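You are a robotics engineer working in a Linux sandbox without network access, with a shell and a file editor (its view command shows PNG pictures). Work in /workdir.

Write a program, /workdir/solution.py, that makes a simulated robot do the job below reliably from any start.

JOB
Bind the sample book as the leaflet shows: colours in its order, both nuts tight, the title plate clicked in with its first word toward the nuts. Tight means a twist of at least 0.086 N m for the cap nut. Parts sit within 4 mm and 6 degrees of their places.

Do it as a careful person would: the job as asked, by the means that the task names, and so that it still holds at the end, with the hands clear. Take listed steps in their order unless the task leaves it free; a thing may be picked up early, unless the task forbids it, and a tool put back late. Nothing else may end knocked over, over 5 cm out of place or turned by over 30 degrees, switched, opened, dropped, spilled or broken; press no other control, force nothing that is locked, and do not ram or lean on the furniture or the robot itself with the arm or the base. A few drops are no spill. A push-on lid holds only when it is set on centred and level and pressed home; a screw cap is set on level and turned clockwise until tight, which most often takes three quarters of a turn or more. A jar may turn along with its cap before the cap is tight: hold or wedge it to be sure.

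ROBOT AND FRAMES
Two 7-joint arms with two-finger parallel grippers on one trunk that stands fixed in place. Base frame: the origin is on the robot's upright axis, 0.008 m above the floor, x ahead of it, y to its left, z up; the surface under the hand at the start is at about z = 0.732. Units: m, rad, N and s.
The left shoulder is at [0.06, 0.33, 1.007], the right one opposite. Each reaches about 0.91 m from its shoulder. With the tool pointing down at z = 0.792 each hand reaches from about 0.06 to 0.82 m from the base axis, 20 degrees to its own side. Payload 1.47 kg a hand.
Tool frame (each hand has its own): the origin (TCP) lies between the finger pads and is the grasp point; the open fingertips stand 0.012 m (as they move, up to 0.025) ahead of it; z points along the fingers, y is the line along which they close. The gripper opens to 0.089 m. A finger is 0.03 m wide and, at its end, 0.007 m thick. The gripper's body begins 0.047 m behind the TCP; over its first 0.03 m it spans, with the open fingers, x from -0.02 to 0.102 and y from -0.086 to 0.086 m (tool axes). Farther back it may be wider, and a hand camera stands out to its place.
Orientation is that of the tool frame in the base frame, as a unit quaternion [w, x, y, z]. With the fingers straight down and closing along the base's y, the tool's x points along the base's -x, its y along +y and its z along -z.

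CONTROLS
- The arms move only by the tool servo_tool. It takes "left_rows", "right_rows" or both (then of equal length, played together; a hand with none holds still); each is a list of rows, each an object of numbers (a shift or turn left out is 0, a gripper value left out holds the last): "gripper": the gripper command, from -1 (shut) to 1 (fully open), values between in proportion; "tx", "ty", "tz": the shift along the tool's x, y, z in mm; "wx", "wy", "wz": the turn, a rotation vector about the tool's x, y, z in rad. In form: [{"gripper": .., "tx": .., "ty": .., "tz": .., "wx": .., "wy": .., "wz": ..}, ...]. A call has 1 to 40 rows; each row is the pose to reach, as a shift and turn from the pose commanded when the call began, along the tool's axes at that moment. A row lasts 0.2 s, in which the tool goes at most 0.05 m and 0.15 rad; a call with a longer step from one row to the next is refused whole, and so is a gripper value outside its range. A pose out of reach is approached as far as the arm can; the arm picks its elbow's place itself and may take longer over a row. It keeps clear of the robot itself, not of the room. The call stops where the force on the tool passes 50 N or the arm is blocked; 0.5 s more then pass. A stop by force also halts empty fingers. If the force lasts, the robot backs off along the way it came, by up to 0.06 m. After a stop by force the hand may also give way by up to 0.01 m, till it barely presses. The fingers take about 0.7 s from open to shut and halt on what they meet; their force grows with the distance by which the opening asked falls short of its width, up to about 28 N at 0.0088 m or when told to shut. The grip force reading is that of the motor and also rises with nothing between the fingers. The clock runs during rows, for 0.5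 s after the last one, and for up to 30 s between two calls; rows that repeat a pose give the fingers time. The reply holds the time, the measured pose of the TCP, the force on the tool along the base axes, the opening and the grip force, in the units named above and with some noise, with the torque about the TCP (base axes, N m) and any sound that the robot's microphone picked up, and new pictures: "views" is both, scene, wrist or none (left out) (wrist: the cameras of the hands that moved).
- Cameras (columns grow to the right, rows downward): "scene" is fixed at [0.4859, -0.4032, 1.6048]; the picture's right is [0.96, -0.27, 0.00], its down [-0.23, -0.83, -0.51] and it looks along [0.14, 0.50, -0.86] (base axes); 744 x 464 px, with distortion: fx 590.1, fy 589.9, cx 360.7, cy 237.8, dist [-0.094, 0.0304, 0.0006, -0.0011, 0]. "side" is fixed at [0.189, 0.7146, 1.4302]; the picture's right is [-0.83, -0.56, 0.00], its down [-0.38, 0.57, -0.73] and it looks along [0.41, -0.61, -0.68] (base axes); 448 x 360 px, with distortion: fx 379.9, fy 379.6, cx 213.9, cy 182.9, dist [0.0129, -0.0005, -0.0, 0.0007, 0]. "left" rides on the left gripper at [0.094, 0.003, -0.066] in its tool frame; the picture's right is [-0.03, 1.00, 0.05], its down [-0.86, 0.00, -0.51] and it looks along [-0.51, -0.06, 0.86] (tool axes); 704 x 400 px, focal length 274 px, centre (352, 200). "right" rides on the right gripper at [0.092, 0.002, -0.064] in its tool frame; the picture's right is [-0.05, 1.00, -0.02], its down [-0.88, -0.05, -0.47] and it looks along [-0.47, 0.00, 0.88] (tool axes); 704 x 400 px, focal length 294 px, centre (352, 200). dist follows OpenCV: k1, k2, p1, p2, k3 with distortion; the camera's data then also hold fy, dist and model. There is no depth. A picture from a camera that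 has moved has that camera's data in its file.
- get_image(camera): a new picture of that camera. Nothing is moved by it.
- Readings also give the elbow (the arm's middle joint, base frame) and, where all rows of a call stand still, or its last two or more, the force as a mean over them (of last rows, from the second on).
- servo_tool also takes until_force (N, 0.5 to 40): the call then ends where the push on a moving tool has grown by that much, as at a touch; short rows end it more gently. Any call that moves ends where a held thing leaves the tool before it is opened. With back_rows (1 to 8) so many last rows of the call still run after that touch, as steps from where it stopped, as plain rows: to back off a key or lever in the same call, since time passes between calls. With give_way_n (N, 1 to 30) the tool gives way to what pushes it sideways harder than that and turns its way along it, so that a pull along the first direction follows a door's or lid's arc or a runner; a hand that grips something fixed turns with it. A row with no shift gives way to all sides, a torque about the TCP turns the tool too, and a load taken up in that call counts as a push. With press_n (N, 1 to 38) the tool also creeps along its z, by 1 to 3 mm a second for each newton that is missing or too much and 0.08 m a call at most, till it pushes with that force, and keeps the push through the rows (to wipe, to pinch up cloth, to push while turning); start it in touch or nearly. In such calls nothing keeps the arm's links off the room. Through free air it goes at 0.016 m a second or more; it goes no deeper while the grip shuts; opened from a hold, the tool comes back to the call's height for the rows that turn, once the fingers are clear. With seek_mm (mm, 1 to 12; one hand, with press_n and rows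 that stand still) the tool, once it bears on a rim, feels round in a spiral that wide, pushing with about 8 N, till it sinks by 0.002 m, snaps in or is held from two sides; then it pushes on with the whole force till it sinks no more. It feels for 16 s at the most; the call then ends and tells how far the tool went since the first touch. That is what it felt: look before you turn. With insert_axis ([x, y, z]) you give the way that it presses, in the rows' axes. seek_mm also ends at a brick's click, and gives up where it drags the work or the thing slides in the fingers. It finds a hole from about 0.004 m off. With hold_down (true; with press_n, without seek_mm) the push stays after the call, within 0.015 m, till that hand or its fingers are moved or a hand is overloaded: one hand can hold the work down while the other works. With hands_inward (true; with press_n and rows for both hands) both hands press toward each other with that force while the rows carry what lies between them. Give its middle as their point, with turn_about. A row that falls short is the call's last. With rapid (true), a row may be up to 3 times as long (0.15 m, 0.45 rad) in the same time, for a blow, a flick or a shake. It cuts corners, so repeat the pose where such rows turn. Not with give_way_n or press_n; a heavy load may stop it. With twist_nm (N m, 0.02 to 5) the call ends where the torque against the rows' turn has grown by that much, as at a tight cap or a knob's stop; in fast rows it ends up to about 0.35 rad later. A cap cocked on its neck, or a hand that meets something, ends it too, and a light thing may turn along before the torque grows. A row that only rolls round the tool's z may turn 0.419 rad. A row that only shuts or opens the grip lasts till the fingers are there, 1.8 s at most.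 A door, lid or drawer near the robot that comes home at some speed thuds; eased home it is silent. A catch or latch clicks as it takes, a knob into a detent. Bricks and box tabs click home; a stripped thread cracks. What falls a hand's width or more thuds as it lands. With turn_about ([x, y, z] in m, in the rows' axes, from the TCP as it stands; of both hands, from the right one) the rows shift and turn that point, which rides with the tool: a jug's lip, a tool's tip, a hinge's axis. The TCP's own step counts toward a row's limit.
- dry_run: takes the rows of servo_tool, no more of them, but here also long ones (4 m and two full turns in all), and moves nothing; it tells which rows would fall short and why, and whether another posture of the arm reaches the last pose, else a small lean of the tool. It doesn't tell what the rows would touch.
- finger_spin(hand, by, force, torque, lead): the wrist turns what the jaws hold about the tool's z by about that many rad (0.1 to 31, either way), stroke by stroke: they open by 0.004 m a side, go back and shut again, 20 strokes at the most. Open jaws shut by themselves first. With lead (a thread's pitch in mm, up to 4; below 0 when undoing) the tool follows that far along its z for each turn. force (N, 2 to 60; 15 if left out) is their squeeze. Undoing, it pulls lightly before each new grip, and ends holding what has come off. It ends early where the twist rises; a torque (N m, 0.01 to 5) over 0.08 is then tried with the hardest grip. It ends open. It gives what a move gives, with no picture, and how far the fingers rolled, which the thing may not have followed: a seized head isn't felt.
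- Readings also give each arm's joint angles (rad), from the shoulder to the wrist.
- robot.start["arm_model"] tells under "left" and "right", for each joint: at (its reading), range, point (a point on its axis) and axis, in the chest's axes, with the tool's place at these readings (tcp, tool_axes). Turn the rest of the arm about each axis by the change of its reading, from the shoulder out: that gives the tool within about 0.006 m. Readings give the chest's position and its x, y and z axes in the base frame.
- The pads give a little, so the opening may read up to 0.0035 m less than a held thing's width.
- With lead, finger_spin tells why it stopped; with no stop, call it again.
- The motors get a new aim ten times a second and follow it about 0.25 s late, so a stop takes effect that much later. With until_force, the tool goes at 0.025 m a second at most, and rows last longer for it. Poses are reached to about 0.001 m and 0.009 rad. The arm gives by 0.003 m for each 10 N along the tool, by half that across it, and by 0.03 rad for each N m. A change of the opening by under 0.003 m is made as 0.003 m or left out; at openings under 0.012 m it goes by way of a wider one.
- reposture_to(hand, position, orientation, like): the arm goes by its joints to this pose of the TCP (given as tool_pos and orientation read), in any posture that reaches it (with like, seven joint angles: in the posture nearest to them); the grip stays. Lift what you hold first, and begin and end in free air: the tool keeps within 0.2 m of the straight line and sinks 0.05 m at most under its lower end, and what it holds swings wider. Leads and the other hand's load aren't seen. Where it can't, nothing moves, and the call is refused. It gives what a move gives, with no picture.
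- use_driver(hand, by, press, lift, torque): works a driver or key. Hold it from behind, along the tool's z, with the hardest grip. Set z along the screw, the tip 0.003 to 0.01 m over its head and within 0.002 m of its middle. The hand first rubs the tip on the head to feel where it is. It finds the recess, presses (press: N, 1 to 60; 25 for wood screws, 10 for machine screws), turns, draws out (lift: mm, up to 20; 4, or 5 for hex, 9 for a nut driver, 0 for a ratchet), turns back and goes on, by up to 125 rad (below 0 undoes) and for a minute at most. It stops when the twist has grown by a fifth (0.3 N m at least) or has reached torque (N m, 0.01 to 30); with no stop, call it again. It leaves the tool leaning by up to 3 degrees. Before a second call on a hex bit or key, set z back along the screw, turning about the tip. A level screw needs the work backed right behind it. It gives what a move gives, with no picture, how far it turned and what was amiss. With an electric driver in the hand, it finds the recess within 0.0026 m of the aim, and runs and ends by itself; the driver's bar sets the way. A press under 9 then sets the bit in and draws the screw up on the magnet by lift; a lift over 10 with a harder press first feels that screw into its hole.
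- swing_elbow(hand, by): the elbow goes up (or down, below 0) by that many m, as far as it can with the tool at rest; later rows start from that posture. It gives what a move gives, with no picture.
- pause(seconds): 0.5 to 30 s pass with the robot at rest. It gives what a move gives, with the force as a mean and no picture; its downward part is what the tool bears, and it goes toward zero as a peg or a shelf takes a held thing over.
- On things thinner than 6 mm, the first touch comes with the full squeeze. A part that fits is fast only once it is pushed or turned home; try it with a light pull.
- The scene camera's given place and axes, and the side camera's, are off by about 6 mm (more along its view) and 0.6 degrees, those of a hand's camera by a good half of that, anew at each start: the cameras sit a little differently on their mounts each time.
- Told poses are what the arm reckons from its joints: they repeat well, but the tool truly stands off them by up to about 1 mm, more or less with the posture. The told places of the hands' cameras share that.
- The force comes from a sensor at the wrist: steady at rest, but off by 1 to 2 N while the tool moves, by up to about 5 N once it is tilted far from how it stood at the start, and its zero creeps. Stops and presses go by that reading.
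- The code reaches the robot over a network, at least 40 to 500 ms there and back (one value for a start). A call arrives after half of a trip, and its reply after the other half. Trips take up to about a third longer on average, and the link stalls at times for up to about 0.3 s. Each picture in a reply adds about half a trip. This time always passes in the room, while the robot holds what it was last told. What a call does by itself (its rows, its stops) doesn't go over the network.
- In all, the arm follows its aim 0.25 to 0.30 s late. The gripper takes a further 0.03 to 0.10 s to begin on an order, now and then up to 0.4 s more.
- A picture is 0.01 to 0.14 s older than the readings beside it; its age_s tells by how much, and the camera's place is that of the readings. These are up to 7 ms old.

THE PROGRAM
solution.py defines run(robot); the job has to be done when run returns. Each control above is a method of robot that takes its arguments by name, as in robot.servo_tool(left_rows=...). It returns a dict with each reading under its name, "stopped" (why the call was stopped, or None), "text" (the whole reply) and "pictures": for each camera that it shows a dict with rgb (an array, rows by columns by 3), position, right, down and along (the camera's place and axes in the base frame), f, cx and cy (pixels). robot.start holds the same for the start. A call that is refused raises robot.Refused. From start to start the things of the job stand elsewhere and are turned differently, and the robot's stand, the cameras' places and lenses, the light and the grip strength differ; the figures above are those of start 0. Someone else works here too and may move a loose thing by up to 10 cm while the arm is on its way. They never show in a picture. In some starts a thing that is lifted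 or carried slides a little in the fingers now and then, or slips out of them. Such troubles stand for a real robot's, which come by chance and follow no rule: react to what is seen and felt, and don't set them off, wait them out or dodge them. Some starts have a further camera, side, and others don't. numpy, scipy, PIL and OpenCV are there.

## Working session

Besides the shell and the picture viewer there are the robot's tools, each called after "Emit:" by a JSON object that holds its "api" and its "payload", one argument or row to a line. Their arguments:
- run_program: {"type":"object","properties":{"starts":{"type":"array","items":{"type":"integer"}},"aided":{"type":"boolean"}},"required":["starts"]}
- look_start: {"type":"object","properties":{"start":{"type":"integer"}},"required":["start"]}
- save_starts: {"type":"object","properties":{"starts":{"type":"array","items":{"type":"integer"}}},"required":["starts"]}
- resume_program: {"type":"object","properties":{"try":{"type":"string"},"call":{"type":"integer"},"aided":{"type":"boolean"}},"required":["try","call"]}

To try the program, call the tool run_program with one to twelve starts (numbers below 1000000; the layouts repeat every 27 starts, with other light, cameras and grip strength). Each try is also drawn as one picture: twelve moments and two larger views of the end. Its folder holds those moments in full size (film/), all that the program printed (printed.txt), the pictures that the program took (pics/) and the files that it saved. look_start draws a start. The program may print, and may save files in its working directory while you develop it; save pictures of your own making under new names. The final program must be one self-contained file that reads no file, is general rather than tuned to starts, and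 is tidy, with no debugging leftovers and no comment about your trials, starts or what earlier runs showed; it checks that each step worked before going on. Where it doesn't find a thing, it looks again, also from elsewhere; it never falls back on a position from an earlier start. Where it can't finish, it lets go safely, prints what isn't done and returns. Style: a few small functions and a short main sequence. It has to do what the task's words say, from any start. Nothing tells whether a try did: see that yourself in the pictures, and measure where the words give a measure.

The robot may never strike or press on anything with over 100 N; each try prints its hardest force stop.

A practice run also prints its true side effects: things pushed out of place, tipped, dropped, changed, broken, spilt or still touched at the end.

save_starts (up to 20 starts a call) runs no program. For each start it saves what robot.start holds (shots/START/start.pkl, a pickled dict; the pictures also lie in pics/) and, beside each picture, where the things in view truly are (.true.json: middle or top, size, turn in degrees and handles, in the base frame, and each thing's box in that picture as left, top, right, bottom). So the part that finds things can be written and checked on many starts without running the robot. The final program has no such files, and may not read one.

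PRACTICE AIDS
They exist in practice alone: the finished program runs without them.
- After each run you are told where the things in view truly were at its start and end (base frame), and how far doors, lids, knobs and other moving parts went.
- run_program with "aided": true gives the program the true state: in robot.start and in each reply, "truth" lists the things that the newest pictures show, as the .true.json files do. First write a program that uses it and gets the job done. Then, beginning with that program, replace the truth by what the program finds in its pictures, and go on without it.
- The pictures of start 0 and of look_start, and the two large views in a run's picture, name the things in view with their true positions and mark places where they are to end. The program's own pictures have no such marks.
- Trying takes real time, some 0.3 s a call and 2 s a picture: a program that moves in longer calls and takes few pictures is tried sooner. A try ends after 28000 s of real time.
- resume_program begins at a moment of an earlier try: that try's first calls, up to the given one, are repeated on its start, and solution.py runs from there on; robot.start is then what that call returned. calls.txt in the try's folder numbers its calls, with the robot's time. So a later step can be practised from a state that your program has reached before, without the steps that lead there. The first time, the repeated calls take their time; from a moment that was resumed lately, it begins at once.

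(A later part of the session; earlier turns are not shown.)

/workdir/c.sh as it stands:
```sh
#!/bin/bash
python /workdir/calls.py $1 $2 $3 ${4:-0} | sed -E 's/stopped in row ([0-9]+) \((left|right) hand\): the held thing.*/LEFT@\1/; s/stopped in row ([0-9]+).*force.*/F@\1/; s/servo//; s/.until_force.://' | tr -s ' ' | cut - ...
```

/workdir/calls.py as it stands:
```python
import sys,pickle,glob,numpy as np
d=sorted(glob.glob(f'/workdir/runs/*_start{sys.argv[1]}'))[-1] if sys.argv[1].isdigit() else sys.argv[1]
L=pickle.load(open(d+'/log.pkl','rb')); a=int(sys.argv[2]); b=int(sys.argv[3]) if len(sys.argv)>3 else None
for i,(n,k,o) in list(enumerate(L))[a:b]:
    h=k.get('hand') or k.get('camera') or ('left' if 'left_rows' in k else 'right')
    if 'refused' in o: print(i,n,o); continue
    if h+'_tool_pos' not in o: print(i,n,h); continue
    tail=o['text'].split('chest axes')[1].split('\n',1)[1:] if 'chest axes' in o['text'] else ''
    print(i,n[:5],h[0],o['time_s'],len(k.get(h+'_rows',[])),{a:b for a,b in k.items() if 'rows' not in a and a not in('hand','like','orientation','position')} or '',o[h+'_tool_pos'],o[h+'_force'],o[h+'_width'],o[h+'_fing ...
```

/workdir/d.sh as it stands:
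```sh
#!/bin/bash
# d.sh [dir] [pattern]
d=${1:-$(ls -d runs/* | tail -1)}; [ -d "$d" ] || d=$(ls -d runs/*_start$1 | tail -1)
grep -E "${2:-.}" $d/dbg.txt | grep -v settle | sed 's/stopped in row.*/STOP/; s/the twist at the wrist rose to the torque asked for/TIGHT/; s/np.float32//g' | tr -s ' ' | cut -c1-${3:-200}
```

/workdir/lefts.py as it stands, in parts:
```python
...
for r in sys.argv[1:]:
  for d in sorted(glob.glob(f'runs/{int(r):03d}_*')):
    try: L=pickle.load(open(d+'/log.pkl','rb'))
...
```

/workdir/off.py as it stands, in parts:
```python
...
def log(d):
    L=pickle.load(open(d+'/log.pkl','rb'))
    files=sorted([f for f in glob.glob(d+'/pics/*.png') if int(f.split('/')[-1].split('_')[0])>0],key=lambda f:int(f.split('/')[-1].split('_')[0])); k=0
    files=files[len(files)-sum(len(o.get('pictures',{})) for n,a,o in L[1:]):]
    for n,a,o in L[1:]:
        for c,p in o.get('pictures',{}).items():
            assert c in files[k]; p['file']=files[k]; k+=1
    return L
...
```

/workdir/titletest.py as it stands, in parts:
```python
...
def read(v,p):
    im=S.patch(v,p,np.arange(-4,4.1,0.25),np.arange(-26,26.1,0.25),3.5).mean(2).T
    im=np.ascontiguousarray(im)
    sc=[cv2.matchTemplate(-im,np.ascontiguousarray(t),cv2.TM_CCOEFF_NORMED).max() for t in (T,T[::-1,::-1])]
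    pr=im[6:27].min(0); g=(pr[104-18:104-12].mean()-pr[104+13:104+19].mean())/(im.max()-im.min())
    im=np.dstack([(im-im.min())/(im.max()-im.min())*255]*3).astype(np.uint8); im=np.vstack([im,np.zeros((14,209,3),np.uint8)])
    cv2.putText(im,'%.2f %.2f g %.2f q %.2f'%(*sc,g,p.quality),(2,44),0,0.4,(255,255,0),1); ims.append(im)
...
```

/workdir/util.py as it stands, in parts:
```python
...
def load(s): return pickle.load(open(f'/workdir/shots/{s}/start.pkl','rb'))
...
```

Emit:
{"api": "run_program", "payload": {
  "starts": [202,203,207,209,212,213]
}}

```text
start 202: the program ran to its end; ended at 1467 s after 641 calls; force stops 0; side effects: none; picture: runs/051_start202/film.png
truly, at the start (base frame, m): back cover middle [0.61, 0.024, 0.774], turned -51.0 degrees; green sample leaf middle [0.586, 0.351, 0.767], turned 80.0 degrees; spacer middle [0.627, -0.154, 0.768], turned 84.0 degrees; red sample leaf middle [0.622, 0.192, 0.767], turned 82.0 degrees; spacer middle [0.622, -0.202, 0.768], turned -119.0 degrees; blue sample leaf middle [0.73, 0.321, 0.767], turned 82.0 degrees; spacer middle [0.611, -0.254, 0.768], turned -84.0 degrees; yellow sample leaf middle [0.767, 0.153, 0.767], turned -101.0 degrees; spacer middle [0.606, -0.303, 0.768], turned 61.0 degrees; purple sample leaf middle [0.803, 0.3, 0.767], turned -98.0 degrees; spacer middle [0.707, -0.16, 0.768], turned -78.0 degrees; orange sample leaf middle [0.699, 0.17, 0.767], turned 78.0 degrees; spacer middle [0.696, -0.313, 0.768], turned 119.0 degrees; black sample leaf middle [0.545, 0.213, 0.767], turned 66.0 degrees; spacer middle [0.696, -0.258, 0.768], turned 63.0 degrees; front cover middle [0.655, 0.336, 0.768], turned -94.0 degrees
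truly, at the end (base frame, m): back cover middle [0.389, 0.035, 0.774], turned 89.0 degrees; green sample leaf middle [0.388, 0.034, 0.755], turned 89.0 degrees; spacer middle [0.388, -0.016, 0.764], turned 89.0 degrees; red sample leaf middle [0.388, 0.034, 0.759], turned 89.0 degrees; spacer middle [0.388, -0.016, 0.755], turned -91.0 degrees; blue sample leaf middle [0.388, 0.034, 0.764], turned 89.0 degrees; spacer middle [0.387, -0.016, 0.769], turned -92.0 degrees; yellow sample leaf middle [0.389, 0.034, 0.769], turned 88.0 degrees; spacer middle [0.388, -0.016, 0.778], turned 88.0 degrees; purple sample leaf middle [0.389, 0.034, 0.774], turned 88.0 degrees; spacer middle [0.388, -0.016, 0.773], turned -91.0 degrees; orange sample leaf middle [0.389, 0.034, 0.779], turned 88.0 degrees; spacer middle [0.388, -0.016, 0.782], turned 88.0 degrees; black sample leaf middle [0.389, 0.034, 0.784], turned 88.0 degrees; spacer middle [0.387, -0.016, 0.76], turned 88.0 degrees; front cover middle [0.389, 0.035, 0.79], turned 88.0 degrees
The book is bound.

start 203: the program ran to its end; ended at 1907 s after 831 calls; force stops 1, the hardest at 50 N; side effects: none; picture: runs/051_start203/film.png
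truly, at the start (base frame, m): back cover middle [0.664, -0.025, 0.765], turned 9.0 degrees; green sample leaf middle [0.666, 0.166, 0.758], turned 80.0 degrees; spacer middle [0.736, -0.325, 0.758], turned -78.0 degrees; red sample leaf middle [0.766, 0.316, 0.758], turned 85.0 degrees; spacer middle [0.669, -0.208, 0.758], turned -115.0 degrees; blue sample leaf middle [0.837, 0.3, 0.758], turned 78.0 degrees; spacer middle [0.66, -0.266, 0.758], turned 66.0 degrees; yellow sample leaf middle [0.737, 0.156, 0.758], turned 85.0 degrees; spacer middle [0.648, -0.312, 0.758], turned 92.0 degrees; purple sample leaf middle [0.69, 0.325, 0.758], turned 80.0 degrees; spacer middle [0.767, -0.178, 0.758], turned -115.0 degrees; orange sample leaf middle [0.595, 0.181, 0.758], turned 73.0 degrees; spacer middle [0.757, -0.229, 0.758], turned 66.0 degrees; black sample leaf middle [0.624, 0.332, 0.758], turned 79.0 degrees; spacer middle [0.744, -0.28, 0.758], turned -73.0 degrees; front cover middle [0.809, 0.142, 0.759], turned -93.0 degrees
truly, at the end (base frame, m): back cover middle [0.392, 0.035, 0.765], turned 83.0 degrees; green sample leaf middle [0.392, 0.034, 0.745], turned 82.0 degrees; spacer middle [0.385, -0.018, 0.75], turned -97.0 degrees; red sample leaf middle [0.392, 0.034, 0.75], turned 83.0 degrees; spacer middle [0.385, -0.018, 0.755], turned -97.0 degrees; blue sample leaf middle [0.392, 0.034, 0.755], turned 83.0 degrees; spacer middle [0.385, -0.018, 0.764], turned 83.0 degrees; yellow sample leaf middle [0.391, 0.035, 0.76], turned 83.0 degrees; spacer middle [0.385, -0.018, 0.769], turned 83.0 degrees; purple sample leaf middle [0.392, 0.034, 0.765], turned 83.0 degrees; spacer middle [0.385, -0.018, 0.746], turned -98.0 degrees; orange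 sample leaf middle [0.391, 0.034, 0.77], turned 83.0 degrees; spacer middle [0.385, -0.018, 0.76], turned 83.0 degrees; black sample leaf middle [0.392, 0.034, 0.776], turned 83.0 degrees; spacer middle [0.385, -0.018, 0.774], turned -97.0 degrees; front cover middle [0.392, 0.035, 0.781], turned 83.0 degrees
leaf 1: the leaf did not go over the posts
leaf 1: the leaf did not go over the posts
title plate: the fingers met something beside the title plate
title plate: the fingers met something beside the title plate
title plate: the right arm fell short (stopped in row 8 (right hand): the force on the tool passed its limit at 50 N (the readings are from after the stop); the commanded pose is now the measured one)
title plate: the fingers met something beside the title plate
Not done: title plate

start 207: the program ran to its end; ended at 1622 s after 635 calls; force stops 0; side effects: none; picture: runs/051_start207/film.png
truly, at the start (base frame, m): back cover middle [0.577, 0.07, 0.77], turned 15.0 degrees; green sample leaf middle [0.648, 0.234, 0.764], turned 85.0 degrees; spacer middle [0.635, -0.096, 0.763], turned -71.0 degrees; red sample leaf middle [0.694, 0.382, 0.764], turned 89.0 degrees; spacer middle [0.618, -0.141, 0.763], turned -101.0 degrees; blue sample leaf middle [0.729, 0.209, 0.764], turned 99.0 degrees; spacer middle [0.664, -0.272, 0.763], turned 65.0 degrees; yellow sample leaf middle [0.494, 0.275, 0.764], turned 68.0 degrees; spacer middle [0.583, -0.242, 0.763], turned -82.0 degrees; purple sample leaf middle [0.573, 0.251, 0.764], turned 77.0 degrees; spacer middle [0.714, -0.119, 0.763], turned 41.0 degrees; orange sample leaf middle [0.543, 0.425, 0.764], turned 79.0 degrees; spacer middle [0.702, -0.166, 0.763], turned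 -121.0 degrees; black sample leaf middle [0.62, 0.401, 0.764], turned 88.0 degrees; spacer middle [0.68, -0.216, 0.763], turned -93.0 degrees; front cover middle [0.772, 0.354, 0.764], turned 84.0 degrees
truly, at the end (base frame, m): back cover middle [0.39, 0.039, 0.769], turned 86.0 degrees; green sample leaf middle [0.39, 0.038, 0.75], turned 86.0 degrees; spacer middle [0.386, -0.011, 0.774], turned -94.0 degrees; red sample leaf middle [0.39, 0.038, 0.755], turned 86.0 degrees; spacer middle [0.386, -0.011, 0.769], turned -94.0 degrees; blue sample leaf middle [0.39, 0.038, 0.76], turned 86.0 degrees; spacer middle [0.386, -0.011, 0.765], turned 86.0 degrees; yellow sample leaf middle [0.39, 0.038, 0.765], turned 86.0 degrees; spacer middle [0.386, -0.011, 0.778], turned -94.0 degrees; purple sample leaf middle [0.39, 0.038, 0.77], turned 86.0 degrees; spacer middle [0.386, -0.011, 0.751], turned 86.0 degrees; orange sample leaf middle [0.39, 0.038, 0.775], turned 86.0 degrees; spacer middle [0.386, -0.011, 0.76], turned -94.0 degrees; black sample leaf middle [0.39, 0.038, 0.78], turned 86.0 degrees; spacer middle [0.386, -0.011, 0.756], turned -94.0 degrees; front cover middle [0.389, 0.039, 0.786], turned 86.0 degrees
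The book is bound.

start 209: the program ran to its end; ended at 1850 s after 703 calls; force stops 0; side effects: none; picture: runs/051_start209/film.png
truly, at the start (base frame, m): back cover middle [0.608, 0.089, 0.76], turned -106.0 degrees; green sample leaf middle [0.764, 0.426, 0.753], turned 71.0 degrees; spacer middle [0.664, -0.069, 0.752], turned 86.0 degrees; red sample leaf middle [0.61, 0.457, 0.753], turned -115.0 degrees; spacer middle [0.667, -0.12, 0.752], turned 87.0 degrees; blue sample leaf middle [0.646, 0.289, 0.753], turned -101.0 degrees; spacer middle [0.674, -0.17, 0.752], turned -86.0 degrees; yellow sample leaf middle [0.689, 0.441, 0.753], turned 64.0 degrees; spacer middle [0.68, -0.228, 0.752], turned 112.0 degrees; purple sample leaf middle [0.571, 0.302, 0.753], turned 84.0 degrees; spacer middle [0.744, -0.062, 0.752], turned 81.0 degrees; orange sample leaf middle [0.791, 0.249, 0.753], turned 74.0 degrees; spacer middle [0.762, -0.224, 0.752], turned 101.0 degrees; black sample leaf middle [0.837, 0.412, 0.753], turned 70.0 degrees; spacer middle [0.758, -0.164, 0.752], turned 69.0 degrees; front cover middle [0.721, 0.268, 0.754], turned -105.0 degrees
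truly, at the end (base frame, m): back cover middle [0.386, 0.042, 0.76], turned 84.0 degrees; green sample leaf middle [0.386, 0.04, 0.739], turned 83.0 degrees; spacer middle [0.379, -0.013, 0.74], turned 83.0 degrees; red sample leaf middle [0.386, 0.041, 0.744], turned 83.0 degrees; spacer middle [0.38, -0.012, 0.75], turned 84.0 degrees; blue sample leaf middle [0.385, 0.041, 0.75], turned 84.0 degrees; spacer middle [0.38, -0.012, 0.755], turned -96.0 degrees; yellow sample leaf middle [0.386, 0.041, 0.755], turned 84.0 degrees; spacer middle [0.38, -0.012, 0.759], turned 83.0 degrees; purple sample leaf middle [0.386, 0.041, 0.76], turned 83.0 degrees; spacer middle [0.38, -0.012, 0.745], turned 83.0 degrees; orange sample leaf middle [0.386, 0.041, 0.765], turned 83.0 degrees; spacer middle [0.38, -0.012, 0.764], turned 83.0 degrees; black sample leaf middle [0.386, 0.041, 0.771], turned 83.0 degrees; spacer middle [0.38, -0.012, 0.769], turned 84.0 degrees; front cover middle [0.387, 0.041, 0.776], turned 83.0 degrees
leaf 2: the left arm fell short (stopped in row 5 (left hand): the held thing left the tool; the commanded pose is now the measured one)
front cover: the front cover did not go over the posts
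The book is bound.

start 212: the program ran to its end; ended at 1265 s after 542 calls; force stops 0; side effects: book nut is still touched; picture: runs/051_start212/film.png
truly, at the start (base frame, m): back cover middle [0.554, 0.111, 0.766], turned -11.0 degrees; green sample leaf middle [0.727, 0.236, 0.759], turned 74.0 degrees; spacer middle [0.702, -0.228, 0.759], turned -81.0 degrees; red sample leaf middle [0.692, 0.395, 0.759], turned 77.0 degrees; spacer middle [0.613, -0.129, 0.759], turned 120.0 degrees; blue sample leaf middle [0.546, 0.43, 0.759], turned 77.0 degrees; spacer middle [0.616, -0.177, 0.759], turned 101.0 degrees; yellow sample leaf middle [0.585, 0.266, 0.759], turned 77.0 degrees; spacer middle [0.617, -0.23, 0.759], turned 99.0 degrees; purple sample leaf middle [0.618, 0.408, 0.759], turned 79.0 degrees; spacer middle [0.691, -0.073, 0.759], turned -76.0 degrees; orange sample leaf middle [0.761, 0.376, 0.759], turned 79.0 degrees; spacer middle [0.689, -0.127, 0.759], turned 97.0 degrees; black sample leaf middle [0.517, 0.28, 0.759], turned -100.0 degrees; spacer middle [0.693, -0.179, 0.759], turned 73.0 degrees; front cover middle [0.654, 0.254, 0.759], turned -107.0 degrees
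truly, at the end (base frame, m): back cover middle [0.391, 0.038, 0.765], turned 91.0 degrees; green sample leaf middle [0.392, 0.037, 0.746], turned 90.0 degrees; spacer middle [0.392, -0.013, 0.756], turned -89.0 degrees; red sample leaf middle [0.391, 0.037, 0.751], turned 91.0 degrees; spacer middle [0.392, -0.013, 0.765], turned 91.0 degrees; blue sample leaf middle [0.391, 0.037, 0.756], turned 91.0 degrees; spacer middle [0.392, -0.013, 0.761], turned 91.0 degrees; yellow sample leaf middle [0.391, 0.037, 0.761], turned 91.0 degrees; spacer middle [0.392, -0.013, 0.77], turned 91.0 degrees; purple sample leaf middle [0.391, 0.037, 0.766], turned 91.0 degrees; spacer middle [0.392, -0.014, 0.747], turned -90.0 degrees; orange sample leaf middle [0.392, 0.037, 0.771], turned 91.0 degrees; spacer middle [0.392, -0.013, 0.774], turned 91.0 degrees; black sample leaf middle [0.391, 0.037, 0.776], turned 91.0 degrees; spacer middle [0.392, -0.014, 0.752], turned 91.0 degrees; front cover middle [0.392, 0.037, 0.782], turned 91.0 degrees
withdrawing: the right arm fell short (out of reach)
withdrawing: the right arm fell short (out of reach)
withdrawing: the right arm fell short (out of reach)
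tightening the nuts: the right arm fell short (out of reach)
withdrawing: the right arm fell short (out of reach)
withdrawing: the right arm fell short (out of reach)
withdrawing: the right arm fell short (out of reach)
tightening the nuts: the right arm fell short (out of reach)
withdrawing: the right arm fell short (out of reach)
withdrawing: the right arm fell short (out of reach)
withdrawing: the right arm fell short (out of reach)
tightening the nuts: the right arm fell short (out of reach)
withdrawing: the right arm fell short (out of reach)
withdrawing: the right arm fell short (out of reach)
withdrawing: the right arm fell short (out of reach)
tightening the nuts: the right arm fell short (out of reach)
withdrawing: the right arm fell short (out of reach)
withdrawing: the right arm fell short (out of reach)
withdrawing: the right arm fell short (out of reach)
Not done: tightening the nuts, title plate

start 213: the program ran to its end; ended at 1429 s after 640 calls; force stops 0; side effects: none; picture: runs/051_start213/film.png
truly, at the start (base frame, m): back cover middle [0.576, 0.136, 0.777], turned 155.0 degrees; green sample leaf middle [0.579, 0.452, 0.77], turned 71.0 degrees; spacer middle [0.631, -0.046, 0.767], turned -118.0 degrees; red sample leaf middle [0.716, 0.281, 0.77], turned 92.0 degrees; spacer middle [0.632, -0.1, 0.767], turned 98.0 degrees; blue sample leaf middle [0.476, 0.315, 0.77], turned 78.0 degrees; spacer middle [0.635, -0.158, 0.767], turned -105.0 degrees; yellow sample leaf middle [0.639, 0.296, 0.77], turned -97.0 degrees; spacer middle [0.635, -0.21, 0.767], turned 72.0 degrees; purple sample leaf middle [0.563, 0.306, 0.77], turned 80.0 degrees; spacer middle [0.714, -0.052, 0.767], turned 70.0 degrees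; orange sample leaf middle [0.504, 0.464, 0.77], turned 62.0 degrees; spacer middle [0.721, -0.099, 0.767], turned -113.0 degrees; black sample leaf middle [0.737, 0.435, 0.77], turned -95.0 degrees; spacer middle [0.719, -0.156, 0.767], turned 68.0 degrees; front cover middle [0.66, 0.442, 0.77], turned 81.0 degrees
truly, at the end (base frame, m): back cover middle [0.396, 0.045, 0.776], turned 87.0 degrees; green sample leaf middle [0.396, 0.044, 0.756], turned 88.0 degrees; spacer middle [0.393, -0.009, 0.757], turned -92.0 degrees; red sample leaf middle [0.396, 0.044, 0.761], turned 88.0 degrees; spacer middle [0.393, -0.009, 0.776], turned 87.0 degrees; blue sample leaf middle [0.396, 0.044, 0.766], turned 88.0 degrees; spacer middle [0.394, -0.009, 0.786], turned -93.0 degrees; yellow sample leaf middle [0.396, 0.045, 0.772], turned 87.0 degrees; spacer middle [0.394, -0.009, 0.781], turned 88.0 degrees; purple sample leaf middle [0.396, 0.044, 0.777], turned 87.0 degrees; spacer middle [0.393, -0.009, 0.767], turned 88.0 degrees; orange sample leaf middle [0.396, 0.044, 0.782], turned 88.0 degrees; spacer middle [0.394, -0.009, 0.771], turned -93.0 degrees; black sample leaf middle [0.396, 0.044, 0.787], turned 87.0 degrees; spacer middle [0.393, -0.009, 0.762], turned 87.0 degrees; front cover middle [0.396, 0.045, 0.793], turned 87.0 degrees
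The book is bound.
```

```bash
cd /workdir && ./d.sh runs/051_start212 "." 260 | tail -28; ./c.sh runs/051_start212 515 528; python - <<'E'
from off import *
L=log('runs/051_start212')
for i in range(516,526):
    n,a,o=L[i]; print(i,n,o.get('right_joint angles'),o.get('right_tool_pos'),o.get('right_width'),(o.get('stopped') or '')[:150])
print(L[522][2]['text'][:900])
E
```

```text
spin 18.326 [411.5, -10.8, 815.7, 466.2, -6.3, 0.6] [-0.9, -1.8, 0.4] 0.02 0.0237 0.0 
spin 9.477 [411.8, -11.5, 814.6, -2779.7, 24.0, 2.4] [-1.4, -1.3, 0.2] 0.02 0.0228 0.1 TIGHT
== second nut 1097.4 489
 book 2 [ 394.5 -12.4 741.3 1595.8] 0.81
 nut 1 [ 0.5469 -0.1322 0.015 ] [ 0. 0. -1.] 0.37
 nut 1 [ 0.5495 -0.1289 0.0147] [0. 0. 1.] 0.98
found nut None [ 0.5495 -0.1289 0.756 ] 0.0 0.98
 grasp [ 0.3 0.2 -26.8 1744.9 0.2 -2.8] 0.0 24.4 [-1.8, -1.3, 0.5]
 book 1 [ 394.3 -12.4 741.3 1595.6] 0.85
hold [391.4, 110.6, 802.0, -3121.0, 0.7, 949.7] [0.8, 1.5, 3.5] -0.26 0.0 21.3 
 book 1 [ 394.3 -12.5 741.3 1594.7] 0.85
 held [ 0.2 0.3 -26.9 0. -0. 0. ] 0.78
 held [ 0.2 0.2 -26.8 0. -0. 0. ] 0.82
on [377.4, -12.9, 815.5, -998.9, 1.8, -1.0] [-1.6, -1.5, 0.9] 0.02 0.0148 24.2 STOP
 sunk [ 0.00066697 -0.000557 0.00356568]
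spin 1.222 [376.0, -13.3, 815.3, 22.0, -0.1, 6.0] [-1.7, -1.6, 0.8] 0.02 0.0148 27.5 the arm has no room for the strokes
spin 0.0 [375.9, -13.3, 815.3, 22.0, -0.1, 6.0] [-1.8, -1.7, 0.5] 0.02 0.0148 27.7 the arm has no room for the strokes
spin 0.0 [375.9, -13.3, 815.3, 22.0, -0.1, 6.0] [-1.8, -1.7, 0.6] 0.02 0.0148 28.4 the arm has no room for the strokes
spin 0.0 [375.9, -13.3, 815.3, 22.0, -0.1, 6.0] [-1.6, -1.6, 0.4] 0.02 0.0148 27.8 the arm has no room for the strokes
spin 0.0 [375.9, -13.3, 815.3, 22.0, -0.1, 6.0] [-1.5, -1.5, 0.4] 0.02 0.0148 28.0 the arm has no room for the strokes
== tightening the nuts 1243.9 527
!! tightening the nuts: the right arm fell short (out of reach) 528
== tightening the nuts 1253.0 531
!! tightening the nuts: the right arm fell short (out of reach) 532
== tightening the nuts 1257.0 535
!! tightening the nuts: the right arm fell short (out of reach) 536
== tightening the nuts 1260.9 539
!! tightening the nuts: the right arm fell short (out of reach) 540
515 r 1150.1 4 { 1.5} [0.3775, -0.0129, 0.8169] [-1.6, -1.3, 0.7] 0.0148 23.2 
516 r 1151.4 3 { 2.0} [0.3774, -0.0129, 0.8155] [-1.6, -1.5, 0.9] 0.0148 24.2 F@3
517 r 1155.8 18 {'press_n': 3.0} [0.3772, -0.0125, 0.8151] [-2.5, -2.0, 3.5] 0.0148 23.4 
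518 finge r 1182.6 0 {'by': 8.0, 'lead': 0.8, 'torque': 0.11} [0.376, -0.0133, 0.8153] [-1.7, -1.6, 0.8] 0.0148 27.5 the arm has n
519 finge r 1197.2 0 {'by': 25.0, 'lead': 0.8, 'torque': 0.11} [0.3759, -0.0133, 0.8153] [-1.8, -1.7, 0.5] 0.0148 27.7 the arm has
520 finge r 1211.7 0 {'by': 25.0, 'lead': 0.8, 'torque': 0.11} [0.3759, -0.0133, 0.8153] [-1.8, -1.7, 0.6] 0.0148 28.4 the arm has
521 finge r 1226.3 0 {'by': 25.0, 'lead': 0.8, 'torque': 0.11} [0.3759, -0.0133, 0.8153] [-1.6, -1.6, 0.4] 0.0148 27.8 the arm has
522 finge r 1240.9 0 {'by': 25.0, 'lead': 0.8, 'torque': 0.11} [0.3759, -0.0133, 0.8153] [-1.5, -1.5, 0.4] 0.0148 28.0 the arm has
523 r 1241.9 16 [0.3759, -0.0133, 0.8153] [-1.6, -1.6, 0.5] 0.0148 27.9 
524 r 1242.9 16 [0.3759, -0.0133, 0.8153] [-1.5, -1.6, 0.5] 0.0148 28.1 
525 r 1243.9 16 [0.3759, -0.0133, 0.8153] [-1.7, -1.4, 0.5] 0.0148 28.2 
526 l 1249.1 22 [0.5504, 0.3008, 0.9208] [1.3, 1.3, -0.6] 0.0 21.5 
527 r 1250.0 15 [0.3759, -0.0134, 0.8153] [-2.0, -1.7, 0.3] 0.0148 27.5 
516 servo_tool [1.073, 0.18, -0.288, 2.313, 0.086, 0.656, -1.421] [0.3774, -0.0129, 0.8155] 0.0148 stopped in row 3 (right hand): the force on the tool changed by as much as was asked; the commanded pose now lies on the row's line, as far along as t
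517 servo_tool [1.372, 0.208, -0.586, 2.313, 0.192, 0.66, 2.107] [0.3772, -0.0125, 0.8151] 0.0148 
518 finger_spin [2.136, 1.183, -1.566, 2.211, 1.264, 1.34, 3.081] [0.376, -0.0133, 0.8153] 0.0148 the arm has no room for the strokes
519 finger_spin [2.136, 1.183, -1.566, 2.211, 1.264, 1.34, 3.081] [0.3759, -0.0133, 0.8153] 0.0148 the arm has no room for the strokes
520 finger_spin [2.136, 1.183, -1.566, 2.211, 1.264, 1.34, 3.081] [0.3759, -0.0133, 0.8153] 0.0148 the arm has no room for the strokes
521 finger_spin [2.136, 1.183, -1.566, 2.211, 1.264, 1.34, 3.081] [0.3759, -0.0133, 0.8153] 0.0148 the arm has no room for the strokes
522 finger_spin [2.136, 1.183, -1.566, 2.211, 1.264, 1.34, 3.081] [0.3759, -0.0133, 0.8153] 0.0148 the arm has no room for the strokes
523 servo_tool [2.136, 1.183, -1.566, 2.211, 1.264, 1.34, 3.081] [0.3759, -0.0133, 0.8153] 0.0148 
524 servo_tool [2.136, 1.183, -1.566, 2.211, 1.264, 1.34, 3.081] [0.3759, -0.0133, 0.8153] 0.0148 
525 servo_tool [2.136, 1.183, -1.566, 2.211, 1.264, 1.34, 3.081] [0.3759, -0.0133, 0.8153] 0.0148 
time_s: 1240.9
left_tool_pos: [0.392, 0.1101, 0.8023]
left_orientation: [0.458, 0.889, 0.009, 0.005]
left_force: [1.3, 0.5, 1.4]
left_wrist_torque: [-0.17, 0.11, -0.18]
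left_width: 0.0
left_finger_force: 21.6
left_joint angles: [0.333, 0.159, -0.136, 2.595, 1.51, 0.941, -1.089]
left_elbow: [0.155, 0.3052, 1.2881]
right_tool_pos: [0.3759, -0.0133, 0.8153]
right_orientation: [0.0, -0.011, 1.0, 0.003]
right_force: [-1.5, -1.5, 0.4]
right_wrist_torque: [0.24, -0.22, 0.02]
right_width: 0.0148
right_finger_force: 28.0
right_joint angles: [2.136, 1.183, -1.566, 2.211, 1.264, 1.34, 3.081]
right_elbow: [-0.0411, -0.0729, 1.117]
chest position: [0.0, -0.0, 1.007]
chest axes: [[1.0, 0.0, 0.0], [0.0, 1.0, 0.0], [0.0, 0.0, 1.0]]
fingers rolled: 0.0
strokes: 3
stopped: the arm has no room for the strokes
```

```bash
cd /workdir && python - <<'E'
from off import *
import os
for d in sorted(glob.glob('runs/051_*')+glob.glob('runs/040_*'))[4:]:
    if not os.path.exists(d+'/log.pkl'): continue
    L=pickle.load(open(d+'/log.pkl','rb'))
    s=''
    for i,(n,a,o) in enumerate(L):
        if n=='finger_spin':
            p=L[i-1][2]['right_joint angles']; q=o['right_joint angles']
            s+=('\n   ' if a['by']==8 else '')+' [%.2f,%.2f>%.2f,%.2f r%.1f/%d]'%(p[2],p[6],q[2],q[6],o['fingers rolled'],o['strokes']) if a['by']==8 or L[i-1][0]=='finger_spin' else ''
    print(d[5:],s)
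print([ (j['range']) for j in L[0][2]['arm_model']['right']['joints']] if 'joints' in L[0][2]['arm_model']['right'] else L[0][2]['arm_model']['right'])
E
```

```text
040_start114 
    [-0.48,2.08>-1.09,1.44 r8.0/9] [-1.09,1.44>-1.04,3.06 r17.3/7] [-1.04,3.06>-0.56,1.95 r8.0/5]
    [-0.86,2.08>-0.60,0.75 r8.0/4] [-0.60,0.75>-1.26,3.07 r18.3/7] [-1.26,3.07>-0.76,2.17 r8.2/5]
040_start115 
    [-0.37,2.10>-0.98,1.45 r8.0/9] [-0.98,1.45>-0.90,3.06 r17.3/7] [-0.90,3.06>-0.90,3.05 r12.6/7] [-0.90,3.05>-0.41,0.84 r0.6/2]
    [-0.52,2.17>-0.52,0.75 r8.0/4] [-0.52,0.75>-1.18,3.06 r18.3/7] [-1.18,3.06>-0.59,1.12 r13.4/7]
040_start116 
    [-0.13,2.16>-0.31,0.67 r8.0/4] [-0.31,0.67>-0.92,3.06 r18.3/7] [-0.92,3.06>-0.30,0.30 r3.2/4]
    [-0.61,2.11>-0.50,0.72 r8.0/4] [-0.50,0.72>-1.10,3.06 r18.3/7] [-1.10,3.06>-0.55,1.32 r4.1/4]
040_start117 
040_start118 
    [-0.37,2.10>0.04,0.77 r8.0/4] [0.04,0.77>-0.03,2.86 r17.8/7] [-0.03,2.86>0.25,0.63 r4.2/5]
    [0.23,2.29>0.33,0.90 r8.0/4] [0.33,0.90>0.17,2.62 r20.6/8] [0.17,2.62>0.41,-0.11 r3.2/4]
040_start119 
    [-0.30,2.12>-0.42,0.68 r8.0/4] [-0.42,0.68>-1.01,3.06 r18.3/7] [-1.01,3.06>-0.41,0.29 r6.3/5]
    [-0.53,2.18>-0.02,0.85 r8.0/4] [-0.02,0.85>0.09,2.81 r17.6/7] [0.09,2.81>0.30,0.81 r7.4/5]
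040_start120 
    [-0.29,2.11>-0.34,0.68 r8.0/4] [-0.34,0.68>-0.92,3.06 r18.3/7] [-0.92,3.06>-0.47,2.06 r8.2/7]
    [-0.58,2.13>-0.51,0.74 r8.0/4] [-0.51,0.74>-1.14,3.06 r18.3/7] [-1.14,3.06>-0.54,0.48 r9.5/7]
040_start133 
    [-0.27,2.12>-1.19,1.30 r8.0/10] [-1.19,1.30>-0.93,3.06 r17.3/7] [-0.93,3.06>-0.13,-0.00 r3.1/5]
    [-0.11,2.25>0.17,0.90 r8.0/4] [0.17,0.90>0.13,2.65 r17.5/7] [0.13,2.65>0.42,-0.32 r6.3/7]
051_start202 
    [-0.16,2.17>0.13,0.83 r8.0/4] [0.13,0.83>0.01,2.72 r17.6/7] [0.01,2.72>0.29,0.45 r10.2/6]
    [0.02,2.25>0.23,0.89 r8.0/4] [0.23,0.89>0.12,2.79 r20.8/8] [0.12,2.79>0.18,2.20 r8.7/5]
051_start203 
    [-0.13,2.15>-1.05,1.40 r8.0/9] [-1.05,1.40>-0.93,3.06 r17.3/7] [-0.93,3.06>-0.33,0.36 r6.3/7]
    [-0.84,2.05>-0.54,0.72 r8.0/4] [-0.54,0.72>-1.15,3.06 r18.3/7] [-1.15,3.06>-0.55,1.02 r7.1/5]
051_start207 
    [-0.09,2.17>0.17,0.81 r8.0/4] [0.17,0.81>-0.00,2.69 r17.6/7] [-0.00,2.69>0.34,0.05 r6.3/7]
    [0.06,2.27>0.25,0.87 r8.0/4] [0.25,0.87>0.12,2.77 r20.8/8] [0.12,2.77>0.40,-0.14 r6.3/7]
051_start209 
    [-0.11,2.18>-1.01,1.44 r8.0/9] [-1.01,1.44>-0.95,3.06 r17.3/7] [-0.95,3.06>-0.33,0.28 r9.5/8]
    [-0.54,2.15>-0.51,0.74 r8.0/4] [-0.51,0.74>-1.11,3.06 r18.3/7] [-1.11,3.06>-1.00,2.67 r8.9/5]
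051_start212 
    [-0.21,2.15>-0.35,0.70 r8.0/4] [-0.35,0.70>-0.94,3.06 r18.3/7] [-0.94,3.06>-0.31,0.30 r9.5/8]
    [-0.59,2.11>-1.57,3.08 r1.2/8] [-1.57,3.08>-1.57,3.08 r0.0/3] [-1.57,3.08>-1.57,3.08 r0.0/3] [-1.57,3.08>-1.57,3.08 r0.0/3] [-1.57,3.08>-1.57,3.08 r0.0/3]
051_start213 
    [-0.06,2.19>0.18,0.82 r8.0/4] [0.18,0.82>0.01,2.74 r17.6/7] [0.01,2.74>0.38,-0.25 r6.3/7]
    [0.23,2.29>0.32,0.89 r8.0/4] [0.32,0.89>0.15,2.81 r17.6/7] [0.15,2.81>0.36,0.37 r6.9/5]
{'at': [1.15244, -0.37751, -0.67108, 2.1965, -0.24679, 1.25576, -2.54853], 'range': [[-3.05433, 3.05433], [-2.02458, 2.05949], [-3.05433, 3.05433], [-0.05236, 3.15905], [-3.05433, 3.05433], [-1.65806, 3.10669], [-3.05433, 3.05433]], 'point': [[0.06, -0.33, 0.0], [0.06, -0.33, 0.0], [0.0161, -0.4287, 0.2724], [0.0615, -0.407, 0.2875], [0.3612, -0.2274, 0.2527], [0.3612, -0.2274, 0.2527], [0.4243, -0.1851, 0.1557]], 'axis': [[0.0, 0.0, 1.0], [-0.9138, 0.4063, 0.0], [-0.1498, -0.3369, 0.9296], [-0.4808, 0.8463, 0.2292], [0.788, 0.5317, -0.3104], [-0.5601, 0.8284, -0.0031], [0.0013, -0.0028, -1.0]], 'slides': [False, False, False, False, False, False, False], 'tcp': [0.4245, -0.1855, 0.0059], 'tool_axes': [[-1.0, -0.0015, -0.0013], [-0.0015, 1.0, -0.0028], [0.0013, -0.0028, -1.0]]}
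```

```bash
cd /workdir && ./d.sh runs/051_start203 "." 160 | sed -n '/== leaf 1/,/== spacer 1/p' | head -60; ./d.sh runs/051_start209 "." 160 | sed -n '/== front cover/,/== brass/p' | head -40;  ./d.sh runs/051_start209 "." 160 | sed -n '/== leaf 2/,/== spacer 2/p' | head -40; python - <<'E'
from off import *
for d in sorted(glob.glob('runs/051_*')):
    L=pickle.load(open(d+'/log.pkl','rb'))
    for side,y in(('left',.3),('right',-.3)):
        J=[o[side+'_joint angles'][2] for n,a,o in L if side+'_rows' in a and np.linalg.norm(np.subtract(o[side+'_tool_pos'],(0.55,y,0.92)))<0.004]
        print(d[5:],side,np.round(J,1).tolist())
E
```

```text
== leaf 1 137.9 94
 book 2 [ 390.1 -19.8 738.7 1569. ] 0.9
found leaf 0 [0.5946 0.1616 0.7545] 85.4 0.98
 grasp [-41.4 1.1 -19.5 -2.2 -1.4 1.5] -0.0003 27.5 [0.4, -0.2, 0.4]
 book 1 [ 389.6 -19.5 738.7 1569.2] 0.86
 held [-41.3 0.4 -18.2 -1.5 17.8 1.6] 0.93
 held [-41.5 -0.1 -18.3 -0.9 29.2 0.9] 0.92
 caught 7.4
 held [-39.1 0.2 -23.4 -0.3 -71.5 1.2] 0.58
!! leaf 1: the leaf did not go over the posts 112
== leaf 1 244.9 117
 fallen []
 book 2 [ 389.8 -18.8 738.7 1569. ] 0.88
survey left [('le', (0.98)), ('le', (0.98)), ('le', (0.98)), ('le', (0.98)), ('le', (0.98)), ('le', (0.97)), ('le', (0.97)), ('fr', (0.95))]
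found leaf 0 [0.5948 0.1629 0.7544] 85.1 0.97
 grasp [-42.2 -0.7 -18.6 1.6 4.2 -1.6] -0.0003 20.2 [0.6, 0.3, 0.4]
 book 1 [ 389.4 -18.3 738.7 1565. ] 0.85
 held [-41.8 0.7 -17.4 -8.1 20.1 0.8] 0.92
 held [-42.1 0.7 -17.1 -7. 29.8 2.1] 0.89
 caught 6.5
 held [-39.3 0.9 -23. -7.7 -75.3 1.5] 0.54
!! leaf 1: the leaf did not go over the posts 147
== leaf 1 316.2 152
 fallen []
 book 2 [ 390.2 -18.9 738.7 1572.4] 0.89
survey left [('le', (0.98)), ('le', (0.98)), ('le', (0.98)), ('le', (0.98)), ('le', (0.98)), ('le', (0.97)), ('le', (0.97)), ('fr', (0.95))]
found leaf 0 [0.5945 0.1637 0.7545] 85.1 0.97
 grasp [-42.1 0.6 -18.3 0. 4.3 1.2] -0.0003 24.7 [0.8, 0.1, 0.2]
 book 1 [ 389.9 -18.8 738.7 1571.4] 0.85
 held [-42.5 0.3 -16.9 -3.2 20.9 3.1] 0.9
 held [-42.7 0.5 -17.2 -2.6 31.5 4. ] 0.89
 held [-42.9 0.5 -17. -2.6 34.1 1.4] 0.8
 thread leaf 0.0018 [1.2, 0.4, 1.9] 376.6
 book 1 [ 389.3 -19.2 738.7 1558.4] 0.94
== spacer 1 200.3 188
== front cover 867.8 441
 book 2 [ 388.2 -12.5 733.4 1551.7] 0.81
found front cover None [0.6463 0.2711 0.7513] -100.5 0.94
 grasp [-43.2 -0.3 -18.5 -4.1 0.3 2.8] 0.0003 22.8 [-0.2, 0.1, 0.4]
 book 1 [ 388.2 -12.5 733.4 1551.8] 0.83
 held [-43.4 0.2 -18.6 -5. -0.6 5.5] 0.88
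 held [-43.4 -0.1 -17.9 -8.4 24. -1. ] 0.59
 caught 0.3
 held [-46.6 0. -13.5 -3.4 128.2 -2.2] 0.6
!! front cover: the front cover did not go over the posts 461
== front cover 981.0 466
 fallen [('leaf', [1.0, 2.0, -7.0, 8.0, -0.0, 0.0], (0.71))]
 book 2 [ 386.7 -12.2 733.4 1545.4] 0.81
survey left [('fr', (0.97))]
found front cover None [0.6467 0.2705 0.7511] -100.7 0.94
 grasp [-42.9 0.2 -18.2 0.1 -2.8 0.3] 0.0003 22.9 [-0.4, 0.0, 0.1]
 book 1 [ 386.4 -11.9 733.4 1543.3] 0.83
 held [-43.2 0. -18. -0.9 -0.3 4.7] 0.87
 held [-43.2 -0.3 -17.6 0.2 0.8 5.6] 0.89
 caught 7.4
 held [-43.3 -0.2 -17.6 4. 0.3 9. ] 0.8
 thread front cover 0.0007 [-0.1, 0.1, -0.3] 1055.9
 book 1 [ 387.7 -12. 733.4 1542.2] 0.85
== brass strip 917.0 503
== leaf 2 271.9 141
 book 2 [ 389.8 -19.2 733.4 1570.5] 0.82
found leaf 1 [0.521 0.4512 0.7501] -110.9 0.97
 grasp [-42.5 -0.6 -17.7 4.4 2.7 6.7] 0.0 28.0 [-0.4, 0.1, 0.2]
!! leaf 2: the left arm fell short (STOP
== leaf 2 346.3 152
 fallen [('leaf', [0.0, 1.0, -7.0, 6.0, -0.0, 0.0], (0.79))]
 book 2 [ 389.8 -19.1 733.4 1570.7] 0.82
survey left [('le', (0.98)), ('le', (0.97)), ('le', (0.97)), ('le', (0.97)), ('le', (0.97)), ('le', (0.97)), ('fr', (0.97))]
found leaf 1 [0.5205 0.4502 0.7502] -112.3 0.97
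 grasp [-43.5 -0.2 -18.8 -2.7 2.8 -0.6] -0.0003 27.4 [-0.2, 0.0, -0.1]
 book 1 [ 389.6 -19. 733.4 1574.9] 0.83
 held [-43.5 -0.7 -18.3 7.4 19.1 -0.2] 0.92
 held [-43.9 -0.6 -18.2 6.2 20. -0.7] 0.94
 held [-43.8 -0.6 -18.4 6.1 19.5 -0.7] 0.82
 thread leaf 0.0007 [-0.2, 0.1, 0.0] 411.5
 book 1 [ 389.7 -19.1 733.4 1561.1] 0.93
== spacer 2 318.8 185
051_start202 left [-0.1, -0.3, -0.3, -0.4, -0.3, -0.4, -0.2, -0.0, -0.1, -0.1, 0.1, 0.1, 0.1, 0.1, 0.1]
051_start202 right [0.0, 0.0, 0.1, 0.1, 0.0, 0.0, -0.0, -0.0, -0.1, -0.1, -0.1, 0.0, -0.1, -0.1, -0.2]
051_start203 left [-0.1, -0.0, 0.0, 0.1, 0.1, 0.0, -0.0, -0.1, -0.1, -0.1, -0.1, -0.2, -0.0, 0.0, 0.1, 0.1, 0.1]
051_start203 right [0.0, 0.1, 0.1, 0.0, 0.0, 0.0, 0.1, 0.0, 0.0, -0.0, -0.0, 0.0, -0.5, -0.9, -0.9, -0.9, -0.9, -0.9, -0.9]
051_start207 left [-0.1, -0.0, -0.0, -0.1, -0.1, -0.2, -0.2, -0.3, -0.4, -0.4, -0.5, -0.5, -0.5, -0.4, -0.4]
051_start207 right [0.0, 0.0, 0.1, 0.1, 0.1, 0.1, 0.1, 0.1, 0.0, 0.0, 0.0, 0.0, 0.1, 0.1, -0.0, -0.0]
051_start209 left [-0.1, -0.3, -0.2, -0.3, -0.1, -0.3, -0.1, -0.3, -0.3, -0.4, -0.4, -0.1, -0.2, -0.2, -0.1, -0.1, -0.0, -0.0]
051_start209 right [0.0, 0.1, 0.1, 0.1, 0.1, 0.1, 0.0, -0.0, -0.0, -0.0, -0.0, 0.0, -0.5, -1.1, -1.1, -1.2]
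051_start212 left [-0.1, -0.2, -0.2, -0.2, -0.3, -0.4, -0.4, -0.4, -0.7, -0.4, -0.3, -0.3, -0.2, -0.2]
051_start212 right [-0.0, -0.0, -0.0, -0.0, -0.1, -0.1, -0.1, -0.1, -0.1, -0.1, -0.1, -0.1, -0.5]
051_start213 left [-0.1, -0.1, -0.2, -0.3, -0.3, -0.4, -0.2, -0.2, -0.3, -0.2, -0.4, -0.3, -0.2, -0.2]
051_start213 right [0.0, 0.0, 0.1, 0.1, 0.1, 0.1, 0.1, 0.1, 0.1, 0.1, -0.0, -0.0, 0.0, 0.1, 0.0, -0.0, -0.0]
```

```bash
cd /workdir && cat bias.py | head -40; python - <<'E'
from off import *
import os,collections,re
C=collections.defaultdict(lambda:[0,0,0])
for d in sorted(glob.glob('runs/051_*')+glob.glob('runs/040_*')+glob.glob('runs/049_*')):
    if not os.path.exists(d+'/dbg.txt'): continue
    row=''
    for b in open(d+'/dbg.txt').read().split('== ')[1:]:
        k=b.split()[0]
        if k in('leaf','spacer','front','brass') and 'held' in b and 'DROP' not in b:
            c=re.findall(r'caught (\S+)',b); c=[x for x in c if float(x)>4]
            C[k][0]+=1; C[k][1]+=bool(c); C[k][2]+='!!' in b
            row+=('!' if '!!' in b else k[0].upper() if c else '.')
    print(d[5:].ljust(14),row)
print(dict(C))
L=log('runs/049_start6'); o=[o for n,a,o in L if 'truth' in o][60]; print(o['truth'][:3])
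E
```

```text
import sys
from off import *
np.set_printoptions(suppress=True,linewidth=200,precision=1)
def bias(d,src=None,show=True):
    S,F=replay(d,src); L=log(d); rows=[]
    H={f[1]:f for f in F if 'check_hold' in f[0]}; B={f[1]:f for f in F if 'sight_book' in f[0]}
    bi=sorted(B)
    for a,b in zip(bi,bi[1:]):
        if len(B[a][2])!=2 or len(B[b][2])!=1: continue
        hs=[H[i] for i in sorted(H) if a<=i<b]; first=[f for f in F if 'check_hold' in f[0] and f[1]==a][0][3]
        hand=S.V[hs[-1][1]].hand; side=S.V[hs[-1][1]].arm.side
        A=S.Arm(types.SimpleNamespace(start=L[b-3][2]),side)
        r=[first.pose[:3,3]]+[hs[k][4].pose[:3,3] for k in (0,-2,-1)]+[(np.linalg.inv(hand)@B[a][4].pose)[:2,3],(np.linalg.inv(A.pose)@B[b][4].pose)[:2,3]]
        rows.append((first.kind,np.concatenate(r)*1000))
    for k in ('leaf','spacer','front cover','brass strip'):
        R=np.array([r for kk,r in rows if kk==k])
        if len(R):
            if show: print(R)
            print(k,R.mean(0))
    return S,F,H,B
if __name__=='__main__':
    print('grasp xyz | held view | held over | held in | posts before (hand at entry) | posts after (hand at release)')
    for a in sys.argv[1:]: bias(a,show=len(sys.argv)<3)
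040_start110   .S...S.S...SLS.B
040_start111   .S.S.S.S.S.SLS.B
040_start112   .S!.S.S.S.S.S.S.B
040_start113   .S.S.S.SLS.S.S.B
040_start114   .S.....S.S.S.S.B
040_start115   .S.S.S.S.S.SLSFB
040_start116   !.SLS.S.S.S.S.S.B
040_start117   
040_start118   ...S.S.S.S.....B
040_start119   .S!.S.SLS.S.S.S.B
040_start120   !.SLS.S.S.S.S.SFB
040_start133   .S.S.S.S.S.S...B
049_start13    .S.S.S.S.S
049_start26    LS.S.SLSLS.S.S.
049_start3     .SLS.S.SLS.S.S!
049_start6     .SLS.S.S.SS.S.B
051_start202   .SLS.S.S.SLS.S.B
051_start203   !!.SLS.SLSLSLS.S.B
051_start207   LS.S.S.S.S.SLS.B
051_start209   LS!.S.S.S.S.S.S!FB
051_start212   LS.S.SLS.S.SLS.B
051_start213   LS.S.S.S.S.S...B
{'leaf': [151, 29, 7], 'spacer': [145, 136, 0], 'front': [21, 3, 2], 'brass': [18, 18, 0]}
[{'name': 'back cover', 'centre': [0.39, 0.035, 0.774], 'size': [0.132, 0.056, 0.054], 'yaw': 90.0, 'tilt': 0, 'foot_top_z': [0.747, 0.801]}, {'name': 'green sample leaf', 'centre': [0.488, 0.437, 0.766], 'size': [0.13, 0.054, 0.005], 'yaw': 105.0, 'tilt': 0, 'foot_top_z': [0.764, 0.769]}, {'name': 'spacer', 'centre': [0.648, -0.037, 0.765], 'size': [0.022, 0.054, 0.003], 'yaw': -89.0, 'tilt': 0, 'foot_top_z': [0.763, 0.766]}]
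```

```bash
cd /workdir && cat > drift.py <<'E'
from off import *
import os,re
np.set_printoptions(suppress=True,linewidth=200,precision=1)
num=lambda s:np.array(s.split(),float)
for d in sorted(sum([glob.glob(f'runs/{int(r):03d}_*') for r in sys.argv[1:]],[])):
    if not os.path.exists(d+'/dbg.txt'): continue
    B=[]
    for b in open(d+'/dbg.txt').read().split('== ')[1:]:
        k=b.split()[0]
        if k in('leaf','spacer') and 'thread' in b and '!!' not in b:
            bs=[num(x) for x in re.findall(r'book \d \[(.*?)\]',b)]; hs=[num(x) for x in re.findall(r'held \[(.*?)\]',b)]; g=num(re.findall(r'grasp \[(.*?)\]',b)[-1])
            B.append((k,bs[0],bs[-1],g,hs))
    if len(B)<4: continue
    s=d[5:].ljust(13)
    for k in('leaf','spacer'):
        K=[b for b in B if b[0]==k]
        s+=' %s shift %s held-grasp %s in-over %s|'%(k[0],np.median([(b[2]-b[1])[[0,1,3]] for b in K],0),np.median([(b[4][-2]-b[3])[[0,2]] for b in K],0),np.median([(b[4][-1]-b[4][-2])[[0,2]] for b in K],0))
    K=[b[1] for b in B if b[0]=='leaf']
    print(re.sub(' +',' ',s+' cycle '+str(np.median(np.diff(K,axis=0),0)[[0,1,3]])))
E
python drift.py 40 51
```

```text
040_start110 l shift [ 0. -0.4 0.8] held-grasp [0.1 0.8] in-over [ 0.1 -0.3]| s shift [ 0.1 -0.2 6.9] held-grasp [ 0.3 -0.2] in-over [0.2 0. ]| cycle [-0.3 0.3 0.3]
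040_start111 l shift [-0.2 -0.2 2.9] held-grasp [-0.2 0.2] in-over [ 0. -0.2]| s shift [0.3 0.2 5.3] held-grasp [ 0.5 -0.4] in-over [0.1 0. ]| cycle [ 0. 0.2 -3.1]
040_start112 l shift [ 0.2 0. -0.2] held-grasp [0. 0.4] in-over [ 0. -0.1]| s shift [-0.1 1. 7.4] held-grasp [0.8 0. ] in-over [ 0.2 -0.1]| cycle [0.3 1.2 2.4]
040_start113 l shift [-0.3 -0.2 -2.1] held-grasp [0.5 0.8] in-over [-0.1 0. ]| s shift [-0.2 0.9 4.9] held-grasp [ 0.8 -0.2] in-over [0. 0.1]| cycle [-0.6 1.1 -0.8]
040_start114 l shift [0. 0.1 0.1] held-grasp [-0.1 0.1] in-over [ 0. -0.2]| s shift [0. 0.5 6.4] held-grasp [0.3 0.1] in-over [0.2 0.1]| cycle [-0.2 0.8 -1.9]
040_start115 l shift [-0.2 -0.1 -2.6] held-grasp [0. 0.7] in-over [0. 0.1]| s shift [0.2 0.9 0.4] held-grasp [0.2 0.2] in-over [ 0.2 -0.2]| cycle [-0.4 0.9 -4.8]
040_start116 l shift [ 0. -0.3 1.4] held-grasp [0.1 0.8] in-over [ 0.1 -0.2]| s shift [ 0.3 1.1 -1.6] held-grasp [0.4 0.1] in-over [0. 0.]| cycle [ 0.1 1.3 -4.4]
040_start118 l shift [-0.2 -0.4 -0.7] held-grasp [-0.2 0.3] in-over [ 0.1 -0.2]| s shift [-0.1 0.5 6.8] held-grasp [ 0.7 -0.4] in-over [0.2 0. ]| cycle [ 0. 0.4 -4.6]
040_start119 l shift [-0.3 -0.4 -2.2] held-grasp [0. 0.6] in-over [ 0.2 -0.1]| s shift [-0.1 1. 4. ] held-grasp [ 0.4 -0.1] in-over [0.1 0. ]| cycle [-0.2 0.7 -1.8]
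040_start120 l shift [ 0.2 -0.4 7.2] held-grasp [-0.3 0.7] in-over [ 0.1 -0.2]| s shift [0.2 1.3 2.5] held-grasp [0.7 0.1] in-over [ 0.2 -0.2]| cycle [0.4 0.9 4.7]
040_start133 l shift [ 0. 0. -5.1] held-grasp [-0.3 0.4] in-over [-0.1 -0.1]| s shift [0.1 0.4 0.7] held-grasp [0.6 0.2] in-over [0.1 0.1]| cycle [-0.4 0.8 -1. ]
051_start202 l shift [ 0. -0.3 -0.6] held-grasp [-0.3 1. ] in-over [0. 0.]| s shift [0. 0.8 5. ] held-grasp [ 0.9 -0.7] in-over [0.1 0.1]| cycle [-0.2 1.1 -3.3]
051_start203 l shift [ 0.3 -0.3 0.3] held-grasp [0. 1.1] in-over [-0.2 0. ]| s shift [0. 0.9 3.6] held-grasp [0.6 0.1] in-over [ 0.1 -0.1]| cycle [ 0.8 0.7 -2.2]
051_start207 l shift [-0.2 -0.5 0.1] held-grasp [0.1 1. ] in-over [0.1 0.1]| s shift [-0.1 0.6 3.1] held-grasp [0.7 0. ] in-over [-0.1 0.3]| cycle [ 0.2 0.9 -3.9]
051_start209 l shift [ 0.1 0. -0.2] held-grasp [-0.2 0.9] in-over [0.1 0. ]| s shift [0.1 0.6 4.6] held-grasp [0.3 0.6] in-over [-0.1 0.1]| cycle [-0.2 1.1 -2.6]
051_start212 l shift [ 0.2 -0.2 5.4] held-grasp [-0.2 0.6] in-over [ 0.1 -0.1]| s shift [0.4 0.9 5.6] held-grasp [0.1 0.2] in-over [-0.2 0.2]| cycle [0.3 1.1 9. ]
051_start213 l shift [0. 0.2 1.6] held-grasp [-0.2 0.3] in-over [ 0.3 -0.3]| s shift [ 0. 0.5 -1.9] held-grasp [0.3 0.3] in-over [ 0.3 -0.2]| cycle [-0.1 0.8 0.6]
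```

```bash
cd /workdir && python trace.py runs/050_start202 0.387 -0.01 0.795 0.05 48 485 660
```

```text
38
```

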